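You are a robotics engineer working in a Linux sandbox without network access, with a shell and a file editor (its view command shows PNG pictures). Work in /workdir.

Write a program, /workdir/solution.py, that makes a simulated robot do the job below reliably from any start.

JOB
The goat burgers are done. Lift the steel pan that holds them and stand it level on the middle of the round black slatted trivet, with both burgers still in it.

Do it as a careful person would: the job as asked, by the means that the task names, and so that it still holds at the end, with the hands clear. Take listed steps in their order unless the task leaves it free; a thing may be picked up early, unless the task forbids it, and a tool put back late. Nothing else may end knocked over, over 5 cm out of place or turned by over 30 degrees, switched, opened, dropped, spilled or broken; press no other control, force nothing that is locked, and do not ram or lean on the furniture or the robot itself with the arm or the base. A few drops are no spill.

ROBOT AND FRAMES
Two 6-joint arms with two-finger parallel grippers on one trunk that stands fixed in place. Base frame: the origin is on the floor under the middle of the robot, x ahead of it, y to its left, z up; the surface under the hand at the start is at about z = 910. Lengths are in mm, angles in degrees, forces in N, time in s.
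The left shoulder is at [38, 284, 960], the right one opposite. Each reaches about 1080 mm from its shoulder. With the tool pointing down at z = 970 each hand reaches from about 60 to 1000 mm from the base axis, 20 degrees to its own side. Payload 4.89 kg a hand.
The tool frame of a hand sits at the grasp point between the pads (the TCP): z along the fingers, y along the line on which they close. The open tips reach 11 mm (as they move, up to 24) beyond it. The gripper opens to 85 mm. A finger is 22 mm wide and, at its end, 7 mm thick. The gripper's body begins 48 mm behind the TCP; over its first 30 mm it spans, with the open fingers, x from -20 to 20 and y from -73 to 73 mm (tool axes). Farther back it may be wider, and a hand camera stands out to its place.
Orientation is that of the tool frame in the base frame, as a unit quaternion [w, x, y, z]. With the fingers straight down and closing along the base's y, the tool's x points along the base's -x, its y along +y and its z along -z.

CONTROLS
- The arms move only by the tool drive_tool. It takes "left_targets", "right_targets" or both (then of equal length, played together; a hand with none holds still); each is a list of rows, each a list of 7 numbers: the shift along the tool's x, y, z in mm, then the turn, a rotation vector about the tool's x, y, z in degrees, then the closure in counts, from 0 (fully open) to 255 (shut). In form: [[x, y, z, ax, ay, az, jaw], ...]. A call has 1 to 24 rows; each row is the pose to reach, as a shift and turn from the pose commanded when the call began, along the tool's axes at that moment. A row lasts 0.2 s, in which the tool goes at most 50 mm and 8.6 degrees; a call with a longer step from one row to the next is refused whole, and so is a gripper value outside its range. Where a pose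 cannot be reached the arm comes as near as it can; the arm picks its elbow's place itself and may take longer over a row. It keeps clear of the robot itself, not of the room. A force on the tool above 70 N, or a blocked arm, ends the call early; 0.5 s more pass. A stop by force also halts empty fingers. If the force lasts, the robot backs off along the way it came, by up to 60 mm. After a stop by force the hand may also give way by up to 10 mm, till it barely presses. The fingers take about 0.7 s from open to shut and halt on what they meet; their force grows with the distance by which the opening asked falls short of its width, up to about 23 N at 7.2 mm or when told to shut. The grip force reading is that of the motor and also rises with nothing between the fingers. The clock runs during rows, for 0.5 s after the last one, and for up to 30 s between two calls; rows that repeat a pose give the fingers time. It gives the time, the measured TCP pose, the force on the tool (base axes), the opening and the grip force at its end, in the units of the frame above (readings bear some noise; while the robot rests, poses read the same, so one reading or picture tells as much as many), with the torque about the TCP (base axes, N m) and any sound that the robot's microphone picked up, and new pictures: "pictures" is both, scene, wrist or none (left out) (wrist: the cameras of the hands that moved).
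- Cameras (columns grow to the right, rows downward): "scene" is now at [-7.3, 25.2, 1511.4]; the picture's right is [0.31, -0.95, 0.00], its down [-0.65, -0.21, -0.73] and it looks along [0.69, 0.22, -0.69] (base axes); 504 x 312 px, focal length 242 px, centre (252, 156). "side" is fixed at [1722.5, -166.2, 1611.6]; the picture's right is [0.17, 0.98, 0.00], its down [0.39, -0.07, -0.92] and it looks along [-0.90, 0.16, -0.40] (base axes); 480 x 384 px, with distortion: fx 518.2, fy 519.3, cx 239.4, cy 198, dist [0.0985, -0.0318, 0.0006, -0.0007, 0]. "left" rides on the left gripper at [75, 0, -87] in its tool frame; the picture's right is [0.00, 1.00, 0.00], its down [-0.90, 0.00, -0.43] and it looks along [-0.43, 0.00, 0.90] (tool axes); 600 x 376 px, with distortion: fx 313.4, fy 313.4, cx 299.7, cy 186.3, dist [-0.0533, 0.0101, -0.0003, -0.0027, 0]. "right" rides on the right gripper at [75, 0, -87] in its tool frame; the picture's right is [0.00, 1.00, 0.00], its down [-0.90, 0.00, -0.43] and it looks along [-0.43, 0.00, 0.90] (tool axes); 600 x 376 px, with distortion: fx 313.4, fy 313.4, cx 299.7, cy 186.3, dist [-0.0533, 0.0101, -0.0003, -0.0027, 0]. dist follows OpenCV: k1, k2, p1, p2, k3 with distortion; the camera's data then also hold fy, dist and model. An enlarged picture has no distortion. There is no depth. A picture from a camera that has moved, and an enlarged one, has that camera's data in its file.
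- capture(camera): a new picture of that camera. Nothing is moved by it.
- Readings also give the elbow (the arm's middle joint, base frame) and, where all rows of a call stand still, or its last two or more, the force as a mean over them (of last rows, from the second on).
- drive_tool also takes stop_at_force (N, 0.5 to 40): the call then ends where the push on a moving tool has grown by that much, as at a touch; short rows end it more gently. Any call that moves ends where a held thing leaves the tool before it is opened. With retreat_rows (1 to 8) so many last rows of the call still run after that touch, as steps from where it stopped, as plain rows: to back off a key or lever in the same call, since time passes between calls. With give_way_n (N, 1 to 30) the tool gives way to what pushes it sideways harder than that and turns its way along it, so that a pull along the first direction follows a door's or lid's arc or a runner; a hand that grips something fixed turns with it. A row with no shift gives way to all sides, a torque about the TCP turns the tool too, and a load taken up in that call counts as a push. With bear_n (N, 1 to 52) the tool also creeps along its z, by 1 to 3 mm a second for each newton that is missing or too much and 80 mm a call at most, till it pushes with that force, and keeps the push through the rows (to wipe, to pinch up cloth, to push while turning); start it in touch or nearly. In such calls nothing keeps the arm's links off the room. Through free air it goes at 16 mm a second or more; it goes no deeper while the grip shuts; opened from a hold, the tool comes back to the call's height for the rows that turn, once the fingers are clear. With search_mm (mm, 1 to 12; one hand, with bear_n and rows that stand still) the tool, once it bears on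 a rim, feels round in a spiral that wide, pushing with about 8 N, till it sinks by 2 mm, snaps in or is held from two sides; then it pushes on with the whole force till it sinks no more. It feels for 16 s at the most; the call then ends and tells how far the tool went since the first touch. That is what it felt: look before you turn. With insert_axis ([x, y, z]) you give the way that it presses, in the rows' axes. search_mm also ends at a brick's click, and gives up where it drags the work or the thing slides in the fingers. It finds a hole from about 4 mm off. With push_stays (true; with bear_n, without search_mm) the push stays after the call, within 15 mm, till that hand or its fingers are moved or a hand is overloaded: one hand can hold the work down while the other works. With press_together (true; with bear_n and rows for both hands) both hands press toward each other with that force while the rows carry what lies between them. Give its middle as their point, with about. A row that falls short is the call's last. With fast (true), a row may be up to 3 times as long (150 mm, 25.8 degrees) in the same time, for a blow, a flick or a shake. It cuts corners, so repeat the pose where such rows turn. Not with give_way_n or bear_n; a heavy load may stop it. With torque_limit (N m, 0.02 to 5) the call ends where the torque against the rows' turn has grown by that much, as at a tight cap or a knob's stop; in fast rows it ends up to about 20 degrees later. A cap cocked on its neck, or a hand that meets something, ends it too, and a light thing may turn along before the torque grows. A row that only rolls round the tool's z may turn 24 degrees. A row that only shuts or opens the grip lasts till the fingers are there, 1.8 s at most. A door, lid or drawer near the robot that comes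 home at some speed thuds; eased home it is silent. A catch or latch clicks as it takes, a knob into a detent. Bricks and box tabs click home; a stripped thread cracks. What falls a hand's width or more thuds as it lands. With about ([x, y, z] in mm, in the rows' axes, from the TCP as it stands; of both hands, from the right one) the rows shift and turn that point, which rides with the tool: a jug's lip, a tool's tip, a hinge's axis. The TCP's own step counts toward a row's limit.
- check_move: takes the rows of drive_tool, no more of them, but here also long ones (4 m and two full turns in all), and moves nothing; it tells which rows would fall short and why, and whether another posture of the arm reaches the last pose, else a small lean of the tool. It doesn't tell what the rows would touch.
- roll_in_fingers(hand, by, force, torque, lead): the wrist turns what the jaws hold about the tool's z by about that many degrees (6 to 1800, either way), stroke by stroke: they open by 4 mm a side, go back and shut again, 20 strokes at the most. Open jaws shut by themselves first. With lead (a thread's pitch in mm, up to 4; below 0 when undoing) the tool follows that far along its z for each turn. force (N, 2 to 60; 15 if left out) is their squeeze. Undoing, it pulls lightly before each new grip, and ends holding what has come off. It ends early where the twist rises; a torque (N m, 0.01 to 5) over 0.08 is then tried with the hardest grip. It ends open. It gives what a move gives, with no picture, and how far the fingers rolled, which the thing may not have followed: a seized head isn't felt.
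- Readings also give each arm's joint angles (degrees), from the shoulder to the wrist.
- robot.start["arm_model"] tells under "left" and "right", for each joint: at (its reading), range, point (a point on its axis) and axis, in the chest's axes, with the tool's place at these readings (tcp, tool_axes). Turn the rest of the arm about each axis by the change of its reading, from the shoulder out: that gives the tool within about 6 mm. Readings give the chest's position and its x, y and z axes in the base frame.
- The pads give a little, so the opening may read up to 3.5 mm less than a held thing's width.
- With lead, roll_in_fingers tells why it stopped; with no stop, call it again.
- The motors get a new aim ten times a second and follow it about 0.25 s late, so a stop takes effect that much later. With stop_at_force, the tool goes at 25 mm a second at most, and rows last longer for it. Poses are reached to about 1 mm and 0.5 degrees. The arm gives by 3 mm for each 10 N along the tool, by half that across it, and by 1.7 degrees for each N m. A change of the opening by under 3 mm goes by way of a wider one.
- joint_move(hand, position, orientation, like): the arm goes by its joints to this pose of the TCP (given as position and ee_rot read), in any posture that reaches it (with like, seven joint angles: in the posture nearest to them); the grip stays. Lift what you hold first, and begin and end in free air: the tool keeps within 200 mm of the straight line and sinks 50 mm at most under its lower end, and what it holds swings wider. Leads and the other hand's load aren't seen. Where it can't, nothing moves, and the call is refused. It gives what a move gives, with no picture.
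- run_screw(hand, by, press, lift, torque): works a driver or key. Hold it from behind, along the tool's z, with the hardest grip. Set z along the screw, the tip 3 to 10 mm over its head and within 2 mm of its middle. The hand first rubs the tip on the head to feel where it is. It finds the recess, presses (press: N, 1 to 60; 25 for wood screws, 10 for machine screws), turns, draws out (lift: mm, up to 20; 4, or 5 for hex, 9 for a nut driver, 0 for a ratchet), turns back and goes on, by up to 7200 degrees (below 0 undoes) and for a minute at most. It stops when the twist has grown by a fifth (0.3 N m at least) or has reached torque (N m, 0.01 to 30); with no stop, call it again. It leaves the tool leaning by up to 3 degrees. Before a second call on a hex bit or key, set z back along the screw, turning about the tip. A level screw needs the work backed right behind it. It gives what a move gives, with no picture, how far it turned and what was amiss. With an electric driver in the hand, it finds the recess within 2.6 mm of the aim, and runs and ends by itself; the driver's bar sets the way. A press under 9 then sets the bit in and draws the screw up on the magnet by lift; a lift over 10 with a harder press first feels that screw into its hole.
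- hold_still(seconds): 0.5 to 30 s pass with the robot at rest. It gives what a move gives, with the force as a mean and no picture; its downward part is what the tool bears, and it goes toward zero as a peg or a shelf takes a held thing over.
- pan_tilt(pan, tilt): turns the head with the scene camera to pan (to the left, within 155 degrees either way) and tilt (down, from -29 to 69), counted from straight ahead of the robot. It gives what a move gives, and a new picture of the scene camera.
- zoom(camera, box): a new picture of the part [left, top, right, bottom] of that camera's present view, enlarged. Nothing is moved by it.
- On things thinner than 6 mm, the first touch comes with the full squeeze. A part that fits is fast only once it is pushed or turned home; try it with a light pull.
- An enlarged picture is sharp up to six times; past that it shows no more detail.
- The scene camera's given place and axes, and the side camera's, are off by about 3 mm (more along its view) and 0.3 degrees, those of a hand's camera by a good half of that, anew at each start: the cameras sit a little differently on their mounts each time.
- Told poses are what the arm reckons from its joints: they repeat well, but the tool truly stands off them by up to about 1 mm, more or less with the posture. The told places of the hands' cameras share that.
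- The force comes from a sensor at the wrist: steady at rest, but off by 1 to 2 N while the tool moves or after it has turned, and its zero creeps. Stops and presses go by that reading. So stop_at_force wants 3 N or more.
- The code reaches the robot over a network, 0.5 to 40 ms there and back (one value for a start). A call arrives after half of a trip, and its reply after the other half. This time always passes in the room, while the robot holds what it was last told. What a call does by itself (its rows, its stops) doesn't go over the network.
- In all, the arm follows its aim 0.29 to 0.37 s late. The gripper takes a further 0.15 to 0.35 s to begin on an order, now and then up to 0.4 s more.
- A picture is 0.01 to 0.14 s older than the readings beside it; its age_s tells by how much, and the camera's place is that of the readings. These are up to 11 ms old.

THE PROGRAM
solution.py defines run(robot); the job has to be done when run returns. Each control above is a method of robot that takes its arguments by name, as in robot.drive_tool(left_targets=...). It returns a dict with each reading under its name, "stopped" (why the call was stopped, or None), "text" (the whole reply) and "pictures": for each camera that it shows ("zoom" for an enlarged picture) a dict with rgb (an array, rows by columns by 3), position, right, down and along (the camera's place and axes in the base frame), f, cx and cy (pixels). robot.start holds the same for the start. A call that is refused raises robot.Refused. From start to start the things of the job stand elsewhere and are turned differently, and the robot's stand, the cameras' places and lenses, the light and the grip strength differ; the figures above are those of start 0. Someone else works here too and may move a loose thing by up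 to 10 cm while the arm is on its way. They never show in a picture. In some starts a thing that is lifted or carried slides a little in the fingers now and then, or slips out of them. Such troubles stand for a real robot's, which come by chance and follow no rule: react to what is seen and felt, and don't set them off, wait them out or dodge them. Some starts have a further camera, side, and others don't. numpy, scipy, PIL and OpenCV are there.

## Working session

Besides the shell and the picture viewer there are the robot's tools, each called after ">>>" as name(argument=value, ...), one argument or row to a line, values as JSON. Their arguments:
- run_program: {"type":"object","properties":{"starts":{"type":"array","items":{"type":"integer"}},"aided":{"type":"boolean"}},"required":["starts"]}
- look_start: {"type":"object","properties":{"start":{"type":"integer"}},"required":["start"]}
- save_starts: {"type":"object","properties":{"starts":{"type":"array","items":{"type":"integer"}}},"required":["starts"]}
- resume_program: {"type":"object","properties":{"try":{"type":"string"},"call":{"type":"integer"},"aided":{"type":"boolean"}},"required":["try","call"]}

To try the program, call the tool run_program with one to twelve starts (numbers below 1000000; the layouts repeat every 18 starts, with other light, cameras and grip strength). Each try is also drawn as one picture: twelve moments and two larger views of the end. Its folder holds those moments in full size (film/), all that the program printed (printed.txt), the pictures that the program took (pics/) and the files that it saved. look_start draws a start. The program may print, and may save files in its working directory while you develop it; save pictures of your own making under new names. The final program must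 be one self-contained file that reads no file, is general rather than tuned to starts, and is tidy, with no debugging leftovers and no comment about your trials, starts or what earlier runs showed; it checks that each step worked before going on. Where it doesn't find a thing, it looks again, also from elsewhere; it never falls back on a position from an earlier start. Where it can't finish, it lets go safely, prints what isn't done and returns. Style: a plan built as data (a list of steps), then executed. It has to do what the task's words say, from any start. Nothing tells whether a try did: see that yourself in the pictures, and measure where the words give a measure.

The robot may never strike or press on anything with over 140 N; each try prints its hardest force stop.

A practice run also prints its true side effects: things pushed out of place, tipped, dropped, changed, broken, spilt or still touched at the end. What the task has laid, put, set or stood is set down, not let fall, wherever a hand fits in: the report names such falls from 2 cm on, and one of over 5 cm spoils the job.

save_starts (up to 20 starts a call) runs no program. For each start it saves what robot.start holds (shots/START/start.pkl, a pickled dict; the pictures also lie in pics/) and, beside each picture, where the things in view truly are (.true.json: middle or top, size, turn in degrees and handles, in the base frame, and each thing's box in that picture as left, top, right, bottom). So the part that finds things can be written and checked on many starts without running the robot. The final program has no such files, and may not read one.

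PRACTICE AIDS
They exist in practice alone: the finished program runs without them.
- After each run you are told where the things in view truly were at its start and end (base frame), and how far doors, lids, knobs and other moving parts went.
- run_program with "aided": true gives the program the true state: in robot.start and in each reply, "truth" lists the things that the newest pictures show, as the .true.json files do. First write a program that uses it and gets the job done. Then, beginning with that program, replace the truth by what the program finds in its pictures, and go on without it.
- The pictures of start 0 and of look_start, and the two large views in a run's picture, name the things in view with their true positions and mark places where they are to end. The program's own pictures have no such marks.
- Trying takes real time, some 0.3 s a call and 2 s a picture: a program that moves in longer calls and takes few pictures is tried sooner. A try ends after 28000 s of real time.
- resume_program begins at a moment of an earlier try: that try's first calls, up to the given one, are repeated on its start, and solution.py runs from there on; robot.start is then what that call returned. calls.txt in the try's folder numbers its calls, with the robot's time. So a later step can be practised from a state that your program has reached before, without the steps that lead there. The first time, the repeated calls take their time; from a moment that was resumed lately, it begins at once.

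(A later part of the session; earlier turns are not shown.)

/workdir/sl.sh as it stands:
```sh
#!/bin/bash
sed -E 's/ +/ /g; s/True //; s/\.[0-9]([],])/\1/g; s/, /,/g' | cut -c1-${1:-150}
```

```bash
cd /workdir && ls runs | tail -30; head -120 runs/006_start8/log.txt | ./sl.sh 170
```

```text
002_start0
003_start0
004_start0
005_start1
005_start10
005_start13
005_start15
005_start2
005_start3
005_start4
005_start5
005_start7
005_start8
006_start13
006_start8
STEP put down
STEP find pan
 pan#1 [685. 248.7 969. ] h137.5 t0.2 moved 1.2 sup 0.94 slide [] 1.1s ERR [ 1.5 1.7 -2] 137.0 0
STEP find trivet
 trivet#2 [647.6 -81.1 928. ] 1.00
 trivet#3 [645.3 -75.8 928. ] 0.79
 trivet#4 [647.3 -80.7 928. ] 1.00
 t 8.2 l [395,262,1286] F[-0,0,0] g85.2/0 | r [607,-80,1198] F[-0,0,0] g85.2/0
 trivet#5 [647.3 -80.7 928. ] 1.00
 trivet#6 [648.7 -80.7 928. ] 0.96
STEP hover
 t 11.4 l [534,387,1146] F[1,0,0] g66.3/0 | r [778,163,1133] F[0,0,1] g38.1/0
 pan#7 [686.2 249. 969] h137.8 t0.1 moved 1.9 sup 0.89 slide [] 1.0s ERR [ 2.5 1.4 -1. ] 137.0 0
STEP grip
 t 18.0 l [534,387,1052] F[0,-0,0] g66.3/0 | r [779,163,1038] F[-0,0,0] g38.1/0
 t 18.8 l [534,387,1047] F[-0,0,0] g66.3/0 | r [779,163,1035] F[0,0,0] g38.1/0
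 pan#8 [685.9 247.8 970] h137.8 t0.2 moved 1.5 sup 0.78 slide [] 1.1s ERR [2.4 0.4 0] 137.0 0
 t 21.8 l [534,387,1048] F[1,2,-0] g24.3/41 | r [779,163,1035] F[-0,-0,0] g5.7/40
STEP lift
 t 23.4 l [534,387,1077] F[2,2,-9] g24.3/40 | r [779,163,1060] F[-3,-1,-7] g5.7/40
 pan#9 [686.9 249.2 997] h137.4 t0.5 moved 3.1 sup 0.75 slide [-1,-0] 1.1s ERR [ 3. 0.5 -0] 137.0 1
STEP carry
 t 26.7 l [545,324,1077] F[1,2,-8] g24.3/41 | r [756,68,1064] F[-0,-2,-7] g5.7/40
 pan#10 [678.9 166.4 998] h129.4 t0.7 moved 2.8 sup 0.80 slide [1,0] 1.2s ERR [ 3.2 1. -2] 129.0 1
 trivet#11 [648.6 -81.1 928. ] 0.94
 t 30.1 l [559,259,1078] F[2,1,-8] g24.3/41 | r [731,-24,1063] F[-2,-1,-8] g5.7/39
 pan#12 [667.2 83.6 999] h121.0 t0.7 moved 2.3 sup 0.77 slide [-0,-0] 0.0s ERR [ 2.4 0.3 -1. ] 121.0 1
 trivet#13 [648.4 -81.1 928. ] 0.95
 t 32.3 l [575,190,1078] F[2,1,-8] g24.3/41 | r [707,-114,1063] F[-2,-0,-7] g5.7/40
 pan#14 [656.4 1.4 999] h112.7 t0.3 moved 1.4 sup 0.81 slide [-0,-0] 0.0s ERR [ 1.8 0.1 -0] 113.0 1
 trivet#15 [649.1 -80.3 928. ] 0.86
 t 34.6 l [593,118,1077] F[2,2,-8] g24.3/41 | r [682,-201,1063] F[-2,-2,-8] g5.7/40
 pan#16 [648.9 -79.9 999] h105.2 t0.2 moved 1.0 sup 0.77 slide [-1,-0] 0.0s ERR [ 2.6 -0.8 0. ] 105.0 0
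 trivet#17 [648.8 -80.4 928. ] 0.56
 t 36.9 l [575,191,1078] F[3,1,-8] g24.3/40 | r [709,-112,1063] F[-2,-1,-8] g5.7/40
 pan#18 [658.8 3.2 999] h113.4 t0.2 moved 1.4 sup 0.81 slide [-1,0] 0.0s ERR [ 2.1 -0.7 -0] 113.0 0
 trivet#19 [648.5 -80.7 928. ] 0.89
 t 39.2 l [592,117,1077] F[2,2,-8] g24.3/41 | r [680,-202,1064] F[-2,-2,-8] g5.7/40
 pan#20 [646.5 -81.1 999] h104.8 t0.2 moved 1.8 sup 0.75 slide [-0,0] 1.2s ERR [ 2. -0.5 -1] 105.0 0
 trivet#21 [649. -80. 928.] 0.65
 t 42.6 l [574,190,1077] F[3,0,-9] g24.3/41 | r [708,-114,1064] F[-3,-2,-7] g5.7/40
 pan#22 [656.9 0.7 999] h113.0 t0.2 moved 0.8 sup 0.80 slide [-0,-0] 0.0s ERR [ 1.7 -0.4 -1] 113.0 0
 trivet#23 [648.4 -80.3 928. ] 0.90
 t 45.0 l [592,118,1077] F[2,2,-8] g24.3/40 | r [681,-201,1063] F[-2,-2,-8] g5.7/40
 pan#24 [648.1 -79.3 999] h105.1 t0.2 moved 1.1 sup 0.77 slide [-1,-0] 0.0s ERR [ 2.1 -0.2 -0] 105.0 0
 trivet#25 [648.9 -80.4 928. ] 0.60
 t 47.2 l [574,190,1078] F[2,1,-8] g24.3/41 | r [709,-112,1063] F[-3,-1,-7] g5.7/40
 pan#26 [656.9 3. 999] h113.3 t0.1 moved 0.9 sup 0.83 slide [0,0] 0.0s ERR [ 1.5 0.5 -1] 113.0 0
 trivet#27 [648.7 -80.3 928. ] 0.89
 t 49.6 l [593,117,1078] F[3,1,-8] g24.3/41 | r [682,-202,1064] F[-2,-1,-7] g5.7/40
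 pan#28 [ 648.2 -80.9 1000. ] h105.0 t0.1 moved 0.7 sup 0.79 slide [-0,0] 0.0s ERR [ 1.4 -0.6 -0] 105.0 0
 trivet#29 [649.1 -80. 928. ] 0.56
 t 52.0 l [575,190,1078] F[3,1,-8] g24.3/41 | r [709,-113,1065] F[-2,-1,-8] g5.7/40
 pan#30 [ 656.8 1.2 1000] h113.0 t0.2 moved 1.7 sup 0.81 slide [-0,-0] 0.0s ERR [ 2. 0.3 -0] 113.0 0
 trivet#31 [648.5 -80.3 928. ] 0.90
 t 54.3 l [593,117,1078] F[2,0,-9] g24.3/41 | r [683,-201,1063] F[-2,-0,-7] g5.7/40
 pan#32 [649.4 -79.9 999] h105.2 t0.4 moved 2.0 sup 0.78 slide [-1,-0] 0.0s ERR [ 3.1 -0.1 -0] 105.0 1
 trivet#33 [649. -80. 928.] 0.60
 t 56.5 l [575,190,1078] F[2,0,-8] g24.3/40 | r [709,-113,1063] F[-2,-1,-8] g5.7/40
 pan#34 [658.2 1.7 999] h113.2 t0.4 moved 1.0 sup 0.82 slide [-0,0] 0.0s ERR [ 2.5 -0. -1. ] 113.0 1
 trivet#35 [648.8 -80.3 928. ] 0.88
 t 58.9 l [593,118,1078] F[2,2,-8] g24.3/41 | r [682,-201,1064] F[-2,-2,-8] g5.7/40
 pan#36 [ 648.3 -80.2 1000] h105.1 t0.2 moved 0.8 sup 0.78 slide [-1,-0] 0.0s ERR [ 2.1 -0.9 -0] 105.0 0
 trivet#37 [648.8 -80.4 928. ] 0.62
 t 61.1 l [575,190,1078] F[3,0,-9] g24.3/41 | r [709,-113,1064] F[-3,-0,-8] g5.7/40
 pan#38 [657.6 2. 999] h113.2 t0.0 moved 0.9 sup 0.81 slide [-0,0] 0.0s ERR [ 2.4 -0.4 -1] 113.0 0
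 trivet#39 [648.6 -80.3 928. ] 0.89
 t 63.4 l [592,118,1078] F[3,0,-8] g24.3/41 | r [682,-201,1064] F[-2,-0,-8] g5.7/40
 pan#40 [ 648.3 -79.9 1000] h105.2 t0.1 moved 0.8 sup 0.77 slide [-1,-0] 0.0s ERR [ 2. -0.8 -0] 105.0 0
 trivet#41 [649.1 -80. 928. ] 0.59
 t 65.7 l [574,190,1077] F[2,0,-9] g24.3/41 | r [708,-112,1063] F[-2,-0,-7] g5.7/40
 pan#42 [ 656.8 2.2 1000] h113.2 t0.2 moved 1.4 sup 0.82 slide [-1,-0] 0.0s ERR [ 1.4 -0.2 -0] 113.0 0
 trivet#43 [648.5 -80.7 928. ] 0.88
 t 68.0 l [593,116,1077] F[2,2,-8] g24.3/41 | r [683,-202,1064] F[-2,-2,-8] g5.7/40
 pan#44 [648.6 -81.4 999] h105.1 t0.0 moved 1.2 sup 0.80 slide [-0,0] 0.0s ERR [ 1.7 -0.1 -0] 105.0 0
 trivet#45 [649. -80.4 928. ] 0.59
 t 70.3 l [575,190,1077] F[3,-0,-9] g24.3/41 | r [709,-113,1064] F[-2,-0,-7] g5.7/40
 pan#46 [657.8 1.5 999] h113.2 t0.2 moved 0.4 sup 0.82 slide [-0,-0] 0.0s ERR [ 2.2 -0. -0] 113.0 0
 trivet#47 [648.8 -80.3 928. ] 0.88
 t 72.7 l [593,118,1078] F[2,0,-7] g24.3/41 | r [682,-201,1064] F[-2,-1,-8] g5.7/40
 pan#48 [ 647.7 -80.2 1000] h104.9 t0.0 moved 0.7 sup 0.77 slide [-0,0] 0.0s ERR [ 2.2 -0.8 -0] 105.0 0
 trivet#49 [648.8 -80.4 928. ] 0.57
 t 75.0 l [575,191,1077] F[3,0,-8] g24.3/42 | r [708,-112,1064] F[-2,-1,-7] g5.7/40
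 pan#50 [656.9 2.1 999] h113.0 t0.1 moved 0.6 sup 0.81 slide [-0,-0] 0.0s ERR [ 2. -0.1 0. ] 113.0 0
 trivet#51 [648.6 -80.3 928. ] 0.89
 t 77.3 l [593,117,1078] F[3,1,-9] g24.3/41 | r [683,-201,1064] F[-2,-2,-8] g5.1/40
 pan#52 [648.5 -80.2 999] h105.1 t0.1 moved 0.9 sup 0.78 slide [-0,0] 0.0s ERR [ 1.5 0.1 -1] 105.0 0
 trivet#53 [649.1 -80.4 928. ] 0.60
 t 79.6 l [575,190,1078] F[3,-0,-8] g24.3/41 | r [709,-113,1064] F[-3,-0,-7] g5.7/40
 pan#54 [657.7 1.7 999] h113.2 t0.2 moved 0.8 sup 0.82 slide [-0,-0] 0.0s ERR [ 2.2 -0.8 -1] 113.0 1
 trivet#55 [648.5 -80.3 928. ] 0.90
 t 82.1 l [592,117,1078] F[3,0,-8] g24.3/41 | r [683,-201,1064] F[-3,-1,-8] g5.7/40
 pan#56 [ 648.6 -80.1 1000. ] h105.2 t0.2 moved 1.2 sup 0.77 slide [-0,-0] 0.0s ERR [ 2.3 -1. -0] 105.0 0
 trivet#57 [648.9 -80.4 928. ] 0.62
 t 84.4 l [574,190,1078] F[2,1,-8] g24.3/41 | r [709,-113,1063] F[-2,-2,-7] g5.7/39
 pan#58 [656.9 1.9 999] h113.2 t0.0 moved 1.4 sup 0.81 slide [-0,-0] 0.0s ERR [ 1.7 -0.5 -0] 113.0 0
 trivet#59 [648.3 -80.3 928. ] 0.90
 t 86.8 l [593,118,1078] F[3,1,-8] g24.3/41 | r [682,-200,1064] F[-2,-1,-8] g5.7/40
 pan#60 [648.4 -79.2 999] h105.1 t0.2 moved 1.5 sup 0.77 slide [-0,0] 0.0s ERR [ 2.4 -0.1 -0] 105.0 0
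 trivet#61 [649.2 -80. 928. ] 0.61
 t 89.0 l [575,190,1078] F[3,1,-8] g24.3/41 | r [709,-112,1063] F[-2,-2,-8] g5.7/40
 pan#62 [657.1 2.3 999] h113.2 t0.1 moved 1.2 sup 0.81 slide [0,-0] 0.0s ERR [ 1.8 -0.1 -1] 113.0 1
 trivet#63 [648.6 -80.3 928. ] 0.89
 t 91.4 l [593,117,1078] F[3,2,-9] g24.3/40 | r [683,-201,1064] F[-2,-1,-7] g5.7/39
 pan#64 [648.6 -80.2 999] h105.1 t0.2 moved 0.9 sup 0.79 slide [-0,0] 0.0s ERR [ 1.7 -0.1 -0] 105.0 0
 trivet#65 [649.1 -80.4 928. ] 0.58
 t 93.6 l [575,190,1078] F[3,0,-8] g24.3/41 | r [709,-113,1064] F[-2,-1,-8] g5.7/39
 pan#66 [657.3 1.7 999] h113.0 t0.2 moved 1.4 sup 0.81 slide [0,0] 0.0s ERR [ 1.1 0.4 -0] 113.0 1
 trivet#67 [648.9 -80.3 928. ] 0.88
 t 96.0 l [593,118,1078] F[3,1,-8] g24.3/41 | r [684,-201,1064] F[-3,-1,-7] g5.1/40
 pan#68 [649. -80.2 999] h105.2 t0.1 moved 1.6 sup 0.78 slide [-0,1] 0.0s ERR [ 1.8 -0.1 -1] 105.0 0
 trivet#69 [648.9 -80.4 928. ] 0.59
 t 98.5 l [575,190,1078] F[2,1,-8] g24.3/41 | r [710,-113,1064] F[-2,-1,-8] g5.7/40
 pan#70 [ 658.3 1.8 1000. ] h113.3 t0.1 moved 0.8 sup 0.82 slide [-0,0] 0.0s ERR [ 1.7 0.4 -0] 113.0 0
 trivet#71 [648.3 -80.3 928. ] 0.90
 t 101.0 l [592,118,1078] F[3,0,-8] g24.3/40 | r [682,-201,1064] F[-3,-0,-8] g5.1/40
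 pan#72 [648.2 -79.5 998] h105.1 t0.3 moved 1.8 sup 0.78 slide [0,1] 0.0s ERR [ 2.1 -0.6 -1] 105.0 0
 trivet#73 [649.2 -80.4 928. ] 0.68
 t 103.3 l [574,189,1079] F[3,0,-9] g24.3/40 | r [708,-113,1065] F[-3,-1,-7] g5.7/40
 pan#74 [ 656.5 1.3 1000] h113.0 t0.2 moved 3.1 sup 0.80 slide [0,-0] 0.0s ERR [ 1.3 0.2 -0] 113.0 0
```

```bash
cd /workdir && grep -n -E "STEP|SETBACK|!" runs/006_start13/log.txt | ./sl.sh 150 | head -70; cat runs/006_start13/printed.txt | head -30
```

```text
1:STEP put down
2:STEP find pan
4:STEP find trivet
11:STEP hover
14:STEP grip
19:STEP lift
22:STEP carry
102: ! stopped in row 7 (right hand): the held thing left the tool; the commanded pose is now the measured one
105:SETBACK Setback('the pan is out of the right hand')
106:STEP find pan
108:STEP find trivet
109:STEP hover
112:STEP grip
117:STEP lift
120:STEP carry
262:SETBACK Setback('the pan does not come to hang over the trivet')
263:STEP put down
273: ! stopped in row 10 (left hand): the force on the tool changed by as much as was asked; the commanded pose now lies on the row's line,as far alon
279:STEP find pan
281:STEP find trivet
282:STEP hover
285:STEP grip
290:STEP lift
295:STEP carry
298:SETBACK Setback('the pan has slid in the fingers')
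299:STEP put down
305: ! stopped in row 11 (right hand): the force on the tool changed by as much as was asked; the commanded pose now lies on the row's line,as far alo
310:STEP find pan
312:STEP find trivet
313:STEP hover
316:STEP grip
321:STEP lift
325:SETBACK Setback('the pan is out of the left hand')
326:STEP find pan
328:STEP find trivet
329:STEP hover
332:STEP grip
337:STEP lift
340:STEP carry
344:SETBACK Setback('the pan is out of the right hand')
345:STEP find pan
347:STEP find trivet
348:STEP hover
351:STEP grip
356:STEP lift
359:STEP carry
430: ! stopped in row 7 (left hand): the held thing left the tool; the commanded pose is now the measured one
433:SETBACK Setback('the pan is out of the left hand')
434:STEP find pan
436:STEP find trivet
437:STEP hover
440:STEP grip
445:STEP lift
448:STEP carry
477: ! stopped in row 7 (right hand): the held thing left the tool; the commanded pose is now the measured one
480:SETBACK Setback('the pan is out of the right hand')
481:STEP find pan
483:STEP find trivet
484:STEP hover
487:STEP grip
492:STEP lift
495:STEP carry
608: ! stopped in row 5 (right hand): the held thing left the tool; the commanded pose is now the measured one
611:SETBACK Setback('the pan is out of the right hand')
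612:STEP find pan
614:STEP find trivet
615:STEP hover
618:STEP grip
623:STEP lift
625: ! stopped in row 12 (right hand): the held thing left the tool; the commanded pose is now the measured one
At the step 'carry', the pan is out of the right hand; going on from 'find pan'.
At the step 'carry', the pan does not come to hang over the trivet; going on from 'put down'.
At the step 'carry', the pan has slid in the fingers; going on from 'put down'.
At the step 'lift', the pan is out of the left hand; going on from 'find pan'.
At the step 'carry', the pan is out of the right hand; going on from 'find pan'.
At the step 'carry', the pan is out of the left hand; going on from 'find pan'.
At the step 'carry', the pan is out of the right hand; going on from 'find pan'.
At the step 'carry', the pan is out of the right hand; going on from 'find pan'.
At the step 'lift', the pan is out of the left and the right hand; going on from 'find pan'.
Not done: the pan is not known to stand level on the trivet with both burgers; at the step 'carry', the pan is out of the right hand.
```

```bash
cd /workdir && sed -n '98,124p;266,362p' runs/006_start13/log.txt | grep -v trivet# | ./sl.sh 150
```

```text
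 t 93.9 l [440,142,1087] F[4,-2,-8] g24.5/38 | r [525,-177,1084] F[-1,-0,-7] g5.5/37
 pan#60 [ 494.9 -52.2 1000] h105.1 t0.7 moved 2.3 sup 0.76 slide [7,20] 1.2s ERR [1.5 1.3 1] 104.0 0
 t 97.9 l [435,207,1087] F[1,-1,-7] g24.5/38 | r [566,-98,1088] F[1,-0,0] g0.0/30
 ! stopped in row 7 (right hand): the held thing left the tool; the commanded pose is now the measured one
 t 99.6 l [435,207,1087] F[1,-1,-7] g24.5/37 | r [566,-98,1088] F[1,-1,0] g38.0/0
 t 101.7 l [435,207,1087] F[1,-2,-7] g24.5/37 | r [565,-98,1185] F[0,-1,1] g38.0/0
SETBACK Setback('the pan is out of the right hand')
STEP find pan
 pan#62 [504.6 40.6 954] h109.7 t14.8 moved 80.6 sup 0.76 slide [8] 0.6s ERR [ 1.6 0.8 -1] 109.0 14
STEP find trivet
STEP hover
 t 104.0 l [435,207,1088] F[1,-1,-6] g24.5/38 | r [543,-117,1083] F[1,-1,2] g38.0/0
 pan#63 [505.4 41.1 954] h109.7 t14.9 moved 0.8 sup 0.75 slide [8] 0.7s ERR [ 2.3 1. -1] 109.0 14
STEP grip
 t 110.3 l [435,207,1087] F[1,-1,-6] g24.5/38 | r [545,-93,994] F[0,1,-0] g38.0/0
 t 111.4 l [435,207,1087] F[0,-1,-6] g24.5/38 | r [545,-92,986] F[0,-0,0] g38.0/0
 pan#64 [504.2 40.9 956] h109.5 t14.5 moved 2.5 sup 0.67 slide [7] 0.7s ERR [ 1.6 1.5 -0] 109.0 14
 t 113.9 l [435,207,1088] F[1,1,-6] g24.5/38 | r [545,-92,986] F[-1,-5,-0] g5.5/37
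STEP lift
 t 117.2 l [434,234,1088] F[2,-0,-8] g24.5/38 | r [546,-79,1059] F[-1,-2,-8] g5.5/37
 pan#65 [504.4 42.8 998] h109.9 t0.9 moved 4.9 sup 0.69 slide [7,-1] 1.3s ERR [ 1.1 1.9 -0] 109.0 1
STEP carry
 t 120.2 l [437,189,1086] F[3,1,-9] g24.0/38 | r [536,-129,1062] F[-2,-4,-7] g5.5/37
 pan#66 [500.3 -4.9 997] h107.0 t1.8 moved 3.5 sup 0.70 slide [8,2] 1.4s ERR [ 0.6 1.8 -0] 107.0 2
 t 123.4 l [440,144,1088] F[2,2,-8] g24.0/38 | r [527,-178,1068] F[-1,-5,-7] g5.5/37
 t 289.0 l [435,332,1101] F[3,0,-7] g24.0/38 | r [645,75,1082] F[-4,-1,-9] g5.5/37
 pan#161 [563.7 174.4 999] h129.8 t0.8 moved 4.0 sup 0.74 slide [23,19] 1.2s ERR [ 1.9 2.6 -0] 129.0 0
 t 292.5 l [436,388,1101] F[4,0,-7] g24.0/38 | r [680,162,1084] F[-6,-1,-9] g5.5/37
 pan#162 [ 586.3 248.5 1001] h138.1 t0.2 moved 1.5 sup 0.75 slide [22,17] 0.0s ERR [2.1 2.6 0] 137.0 0
 t 293.8 l [436,388,1090] F[4,-0,-7] g24.0/38 | r [680,162,1072] F[-5,-0,-9] g5.5/37
 pan#163 [586.1 248.7 989] h137.9 t0.1 moved 1.1 sup 0.74 slide [22,18] 1.1s ERR [ 2.3 2.8 -0] 137.0 0
 t 297.7 l [436,388,1072] F[2,2,-7] g24.0/39 | r [680,162,1054] F[-2,-3,-1] g5.5/37
 ! stopped in row 10 (left hand): the force on the tool changed by as much as was asked; the commanded pose now lies on the row's line,as far along as
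 t 298.8 l [436,388,1071] F[3,1,-4] g24.0/38 | r [680,162,1054] F[-5,-2,-0] g5.5/38
 t 299.9 l [436,388,1071] F[3,3,-3] g24.0/37 | r [680,162,1054] F[-5,-2,-0] g5.5/37
 t 301.0 l [436,388,1071] F[4,0,-0] g24.0/38 | r [680,162,1054] F[-4,-1,-1] g5.5/37
 t 303.5 l [437,389,1072] F[-0,0,-0] g66.5/0 | r [680,162,1054] F[-0,0,0] g38.0/0
 t 305.6 l [435,385,1164] F[0,-0,-0] g66.5/0 | r [680,161,1154] F[0,-0,-0] g38.0/0
STEP find pan
 pan#164 [585.6 245.7 971] h137.4 t0.3 moved 4.4 sup 0.94 slide [] 1.2s ERR [ 2.1 -0.4 0] 137.0 0
STEP find trivet
STEP hover
 t 308.8 l [434,384,1149] F[-0,1,-1] g66.5/0 | r [678,159,1137] F[0,-0,0] g38.0/0
 pan#165 [585.6 246.5 971] h137.5 t0.3 moved 1.0 sup 0.87 slide [] 1.1s ERR [1.9 0.2 0] 137.0 0
STEP grip
 t 315.7 l [432,384,1057] F[0,0,-0] g66.5/0 | r [679,161,1043] F[0,0,0] g38.0/0
 t 316.8 l [433,384,1049] F[0,-0,-0] g66.5/0 | r [679,161,1035] F[0,0,0] g38.0/0
 pan#166 [586.3 249. 970] h137.8 t0.5 moved 3.1 sup 0.83 slide [] 1.2s ERR [ 2. 1.9 -0] 137.0 0
 t 320.4 l [433,384,1049] F[2,2,0] g24.5/38 | r [678,160,1035] F[-1,-2,0] g5.5/37
STEP lift
 t 322.3 l [433,385,1077] F[1,-1,-7] g24.5/38 | r [679,162,1063] F[-2,1,-1] g3.5/34
 pan#167 [581.1 253.6 981] h137.7 t4.3 moved 29.8 sup 0.77 slide [3,27] 1.1s ERR [0.3 1.5 1] 137.0 4
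 t 325.4 l [429,390,1083] F[2,-1,-7] g24.5/38 | r [674,166,1095] F[-2,1,-9] g3.5/34
 pan#168 [ 584.2 253.5 1002] h137.9 t0.3 moved 3.6 sup 0.78 slide [3,28] 0.0s ERR [ 3. 0.9 -0] 137.0 0
STEP carry
 t 326.6 l [432,384,1083] F[1,-1,-7] g24.5/38 | r [676,158,1095] F[-1,2,-9] g3.5/34
 pan#169 [ 585.4 246.4 1001] h137.5 t0.3 moved 1.2 sup 0.79 slide [4,28] 0.0s ERR [2.7 1.4 0] 137.0 0
SETBACK Setback('the pan has slid in the fingers')
STEP put down
 t 327.9 l [433,384,1084] F[1,-1,-7] g24.5/38 | r [676,158,1094] F[-2,1,-9] g3.5/34
 pan#170 [ 585.4 246. 1001] h137.4 t0.2 moved 0.5 sup 0.79 slide [3,28] 0.0s ERR [2.4 1. 0. ] 137.0 1
 t 329.2 l [432,383,1073] F[2,-1,-7] g24.5/38 | r [677,158,1082] F[-2,2,-8] g3.5/34
 pan#171 [584.7 246.4 990] h137.5 t0.5 moved 2.1 sup 0.78 slide [3,28] 0.0s ERR [2. 1. 0] 137.0 1
 t 332.0 l [432,383,1054] F[0,-0,-6] g24.5/38 | r [676,158,1064] F[-1,-1,-5] g3.5/34
 ! stopped in row 11 (right hand): the force on the tool changed by as much as was asked; the commanded pose now lies on the row's line,as far along a
 t 333.1 l [432,384,1053] F[-0,-0,-3] g24.5/37 | r [676,159,1064] F[-2,0,-3] g3.5/34
 t 334.2 l [432,384,1053] F[-1,-0,1] g24.5/38 | r [676,158,1064] F[-0,2,-1] g3.2/34
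 t 337.4 l [431,384,1053] F[0,0,-0] g66.5/0 | r [676,158,1064] F[-0,-0,-0] g38.0/0
 t 339.5 l [433,384,1149] F[0,-0,-0] g66.5/0 | r [676,157,1159] F[-0,-0,-0] g38.0/0
STEP find pan
 pan#172 [584.3 244.9 971] h137.1 t0.3 moved 3.1 sup 0.88 slide [] 1.2s ERR [1.3 0.2 0] 137.0 0
STEP find trivet
STEP hover
 t 341.9 l [433,383,1149] F[-0,0,-0] g66.5/0 | r [676,158,1137] F[-0,-0,0] g38.0/0
 pan#173 [584. 245. 971] h137.0 t0.3 moved 0.5 sup 0.87 slide [] 1.2s ERR [1.1 0.4 0] 137.0 0
STEP grip
 t 348.8 l [433,384,1057] F[-0,0,0] g66.5/0 | r [678,158,1043] F[-0,-0,-0] g38.0/0
 t 349.9 l [433,384,1049] F[0,-0,-0] g66.5/0 | r [678,158,1036] F[-0,0,0] g38.0/0
 pan#174 [584.8 247.6 970] h137.3 t0.6 moved 3.3 sup 0.83 slide [] 1.3s ERR [ 1.2 2.2 -0] 137.0 0
 t 353.0 l [433,384,1049] F[1,-0,1] g24.5/38 | r [677,158,1036] F[-4,-0,1] g5.5/37
STEP lift
 t 354.9 l [434,385,1081] F[0,0,-0] g0.0/31 | r [678,159,1063] F[-2,0,-11] g6.0/37
 t 356.8 l [434,385,1081] F[0,-0,-0] g65.5/0 | r [678,159,1064] F[-2,-0,-11] g6.0/37
 t 358.9 l [434,385,1181] F[0,0,-0] g65.5/0 | r [678,159,1064] F[-2,0,-11] g6.0/37
SETBACK Setback('the pan is out of the left hand')
STEP find pan
 pan#175 [592.9 243.6 985] h135.2 t7.0 moved 42.7 sup 0.80 slide [-0] 0.7s ERR [0.9 0.2 0] 135.0 7
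STEP find trivet
STEP hover
 t 360.9 l [432,400,1137] F[0,-0,0] g65.5/0 | r [678,159,1064] F[-2,0,-11] g6.0/37
 pan#176 [593.3 243.5 986. ] h135.2 t7.0 moved 0.8 sup 0.79 slide [-1] 0.7s ERR [1.3 0.2 0] 135.0 7
STEP grip
 t 367.3 l [440,393,1042] F[0,0,-0] g65.5/0 | r [679,159,1064] F[-1,-0,-10] g6.0/37
 t 368.2 l [441,393,1038] F[-0,0,0] g65.5/0 | r [679,159,1064] F[-1,-0,-11] g6.0/38
 pan#177 [593. 244.3 984. ] h135.0 t7.0 moved 2.3 sup 0.82 slide [0] 0.6s ERR [ 1.1 1.1 -1] 135.0 7
 t 370.8 l [441,393,1038] F[0,-1,-0] g24.5/39 | r [679,159,1064] F[-1,0,-10] g6.0/37
STEP lift
 t 373.1 l [447,388,1082] F[0,0,-4] g24.5/38 | r [685,152,1069] F[-1,0,-12] g6.0/38
 pan#178 [ 596.4 247. 1002] h135.5 t0.8 moved 4.6 sup 0.81 slide [0,2] 1.1s ERR [ 2.3 3. -1] 134.0 0
STEP carry
 t 376.5 l [442,332,1081] F[-0,2,-7] g24.5/38 | r [646,66,1068] F[0,0,0] g0.0/31
 t 378.2 l [442,332,1081] F[-0,2,-7] g24.5/38 | r [646,67,1068] F[0,0,0] g38.0/0
 t 380.3 l [442,332,1081] F[0,2,-7] g24.5/38 | r [643,65,1169] F[-0,0,-0] g38.0/0
SETBACK Setback('the pan is out of the right hand')
STEP find pan
 pan#179 [566.1 178.9 982] h128.3 t5.6 moved 32.0 sup 0.85 slide [0] 0.6s ERR [1.2 0.4 0] 128.0 6
STEP find trivet
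STEP hover
 t 382.2 l [442,332,1081] F[0,1,-7] g24.5/38 | r [652,65,1134] F[-0,-0,0] g38.0/0
 pan#180 [566.3 179.9 981] h128.3 t5.7 moved 2.1 sup 0.86 slide [2] 0.6s ERR [ 1.1 1.1 -1] 128.0 6
STEP grip
 t 388.5 l [442,332,1081] F[0,1,-7] g24.5/38 | r [648,74,1040] F[0,0,0] g38.0/0
 t 389.6 l [442,332,1081] F[0,1,-7] g24.5/38 | r [648,75,1032] F[0,0,0] g38.0/0
 pan#181 [565.7 180.3 982] h128.3 t5.6 moved 2.0 sup 0.77 slide [1] 0.7s ERR [0.5 1.6 0] 128.0 6
 t 392.3 l [442,332,1080] F[1,3,-8] g24.5/38 | r [648,74,1032] F[0,-1,-0] g5.5/37
STEP lift
 t 394.1 l [438,339,1080] F[0,3,-8] g24.5/38 | r [645,79,1062] F[-0,-3,-9] g5.5/37
 pan#182 [ 565.8 179.7 1001] h128.2 t0.1 moved 1.2 sup 0.76 slide [0,-3] 0.0s ERR [1.3 0.8 0] 128.0 0
STEP carry
 t 396.4 l [437,277,1081] F[2,2,-7] g24.5/38 | r [606,-7,1062] F[-1,-2,-9] g5.5/37
 pan#183 [542. 101. 998] h120.2 t1.1 moved 6.5 sup 0.77 slide [8,-3] 1.2s ERR [0.3 0.8 1. ] 120.0 1
```

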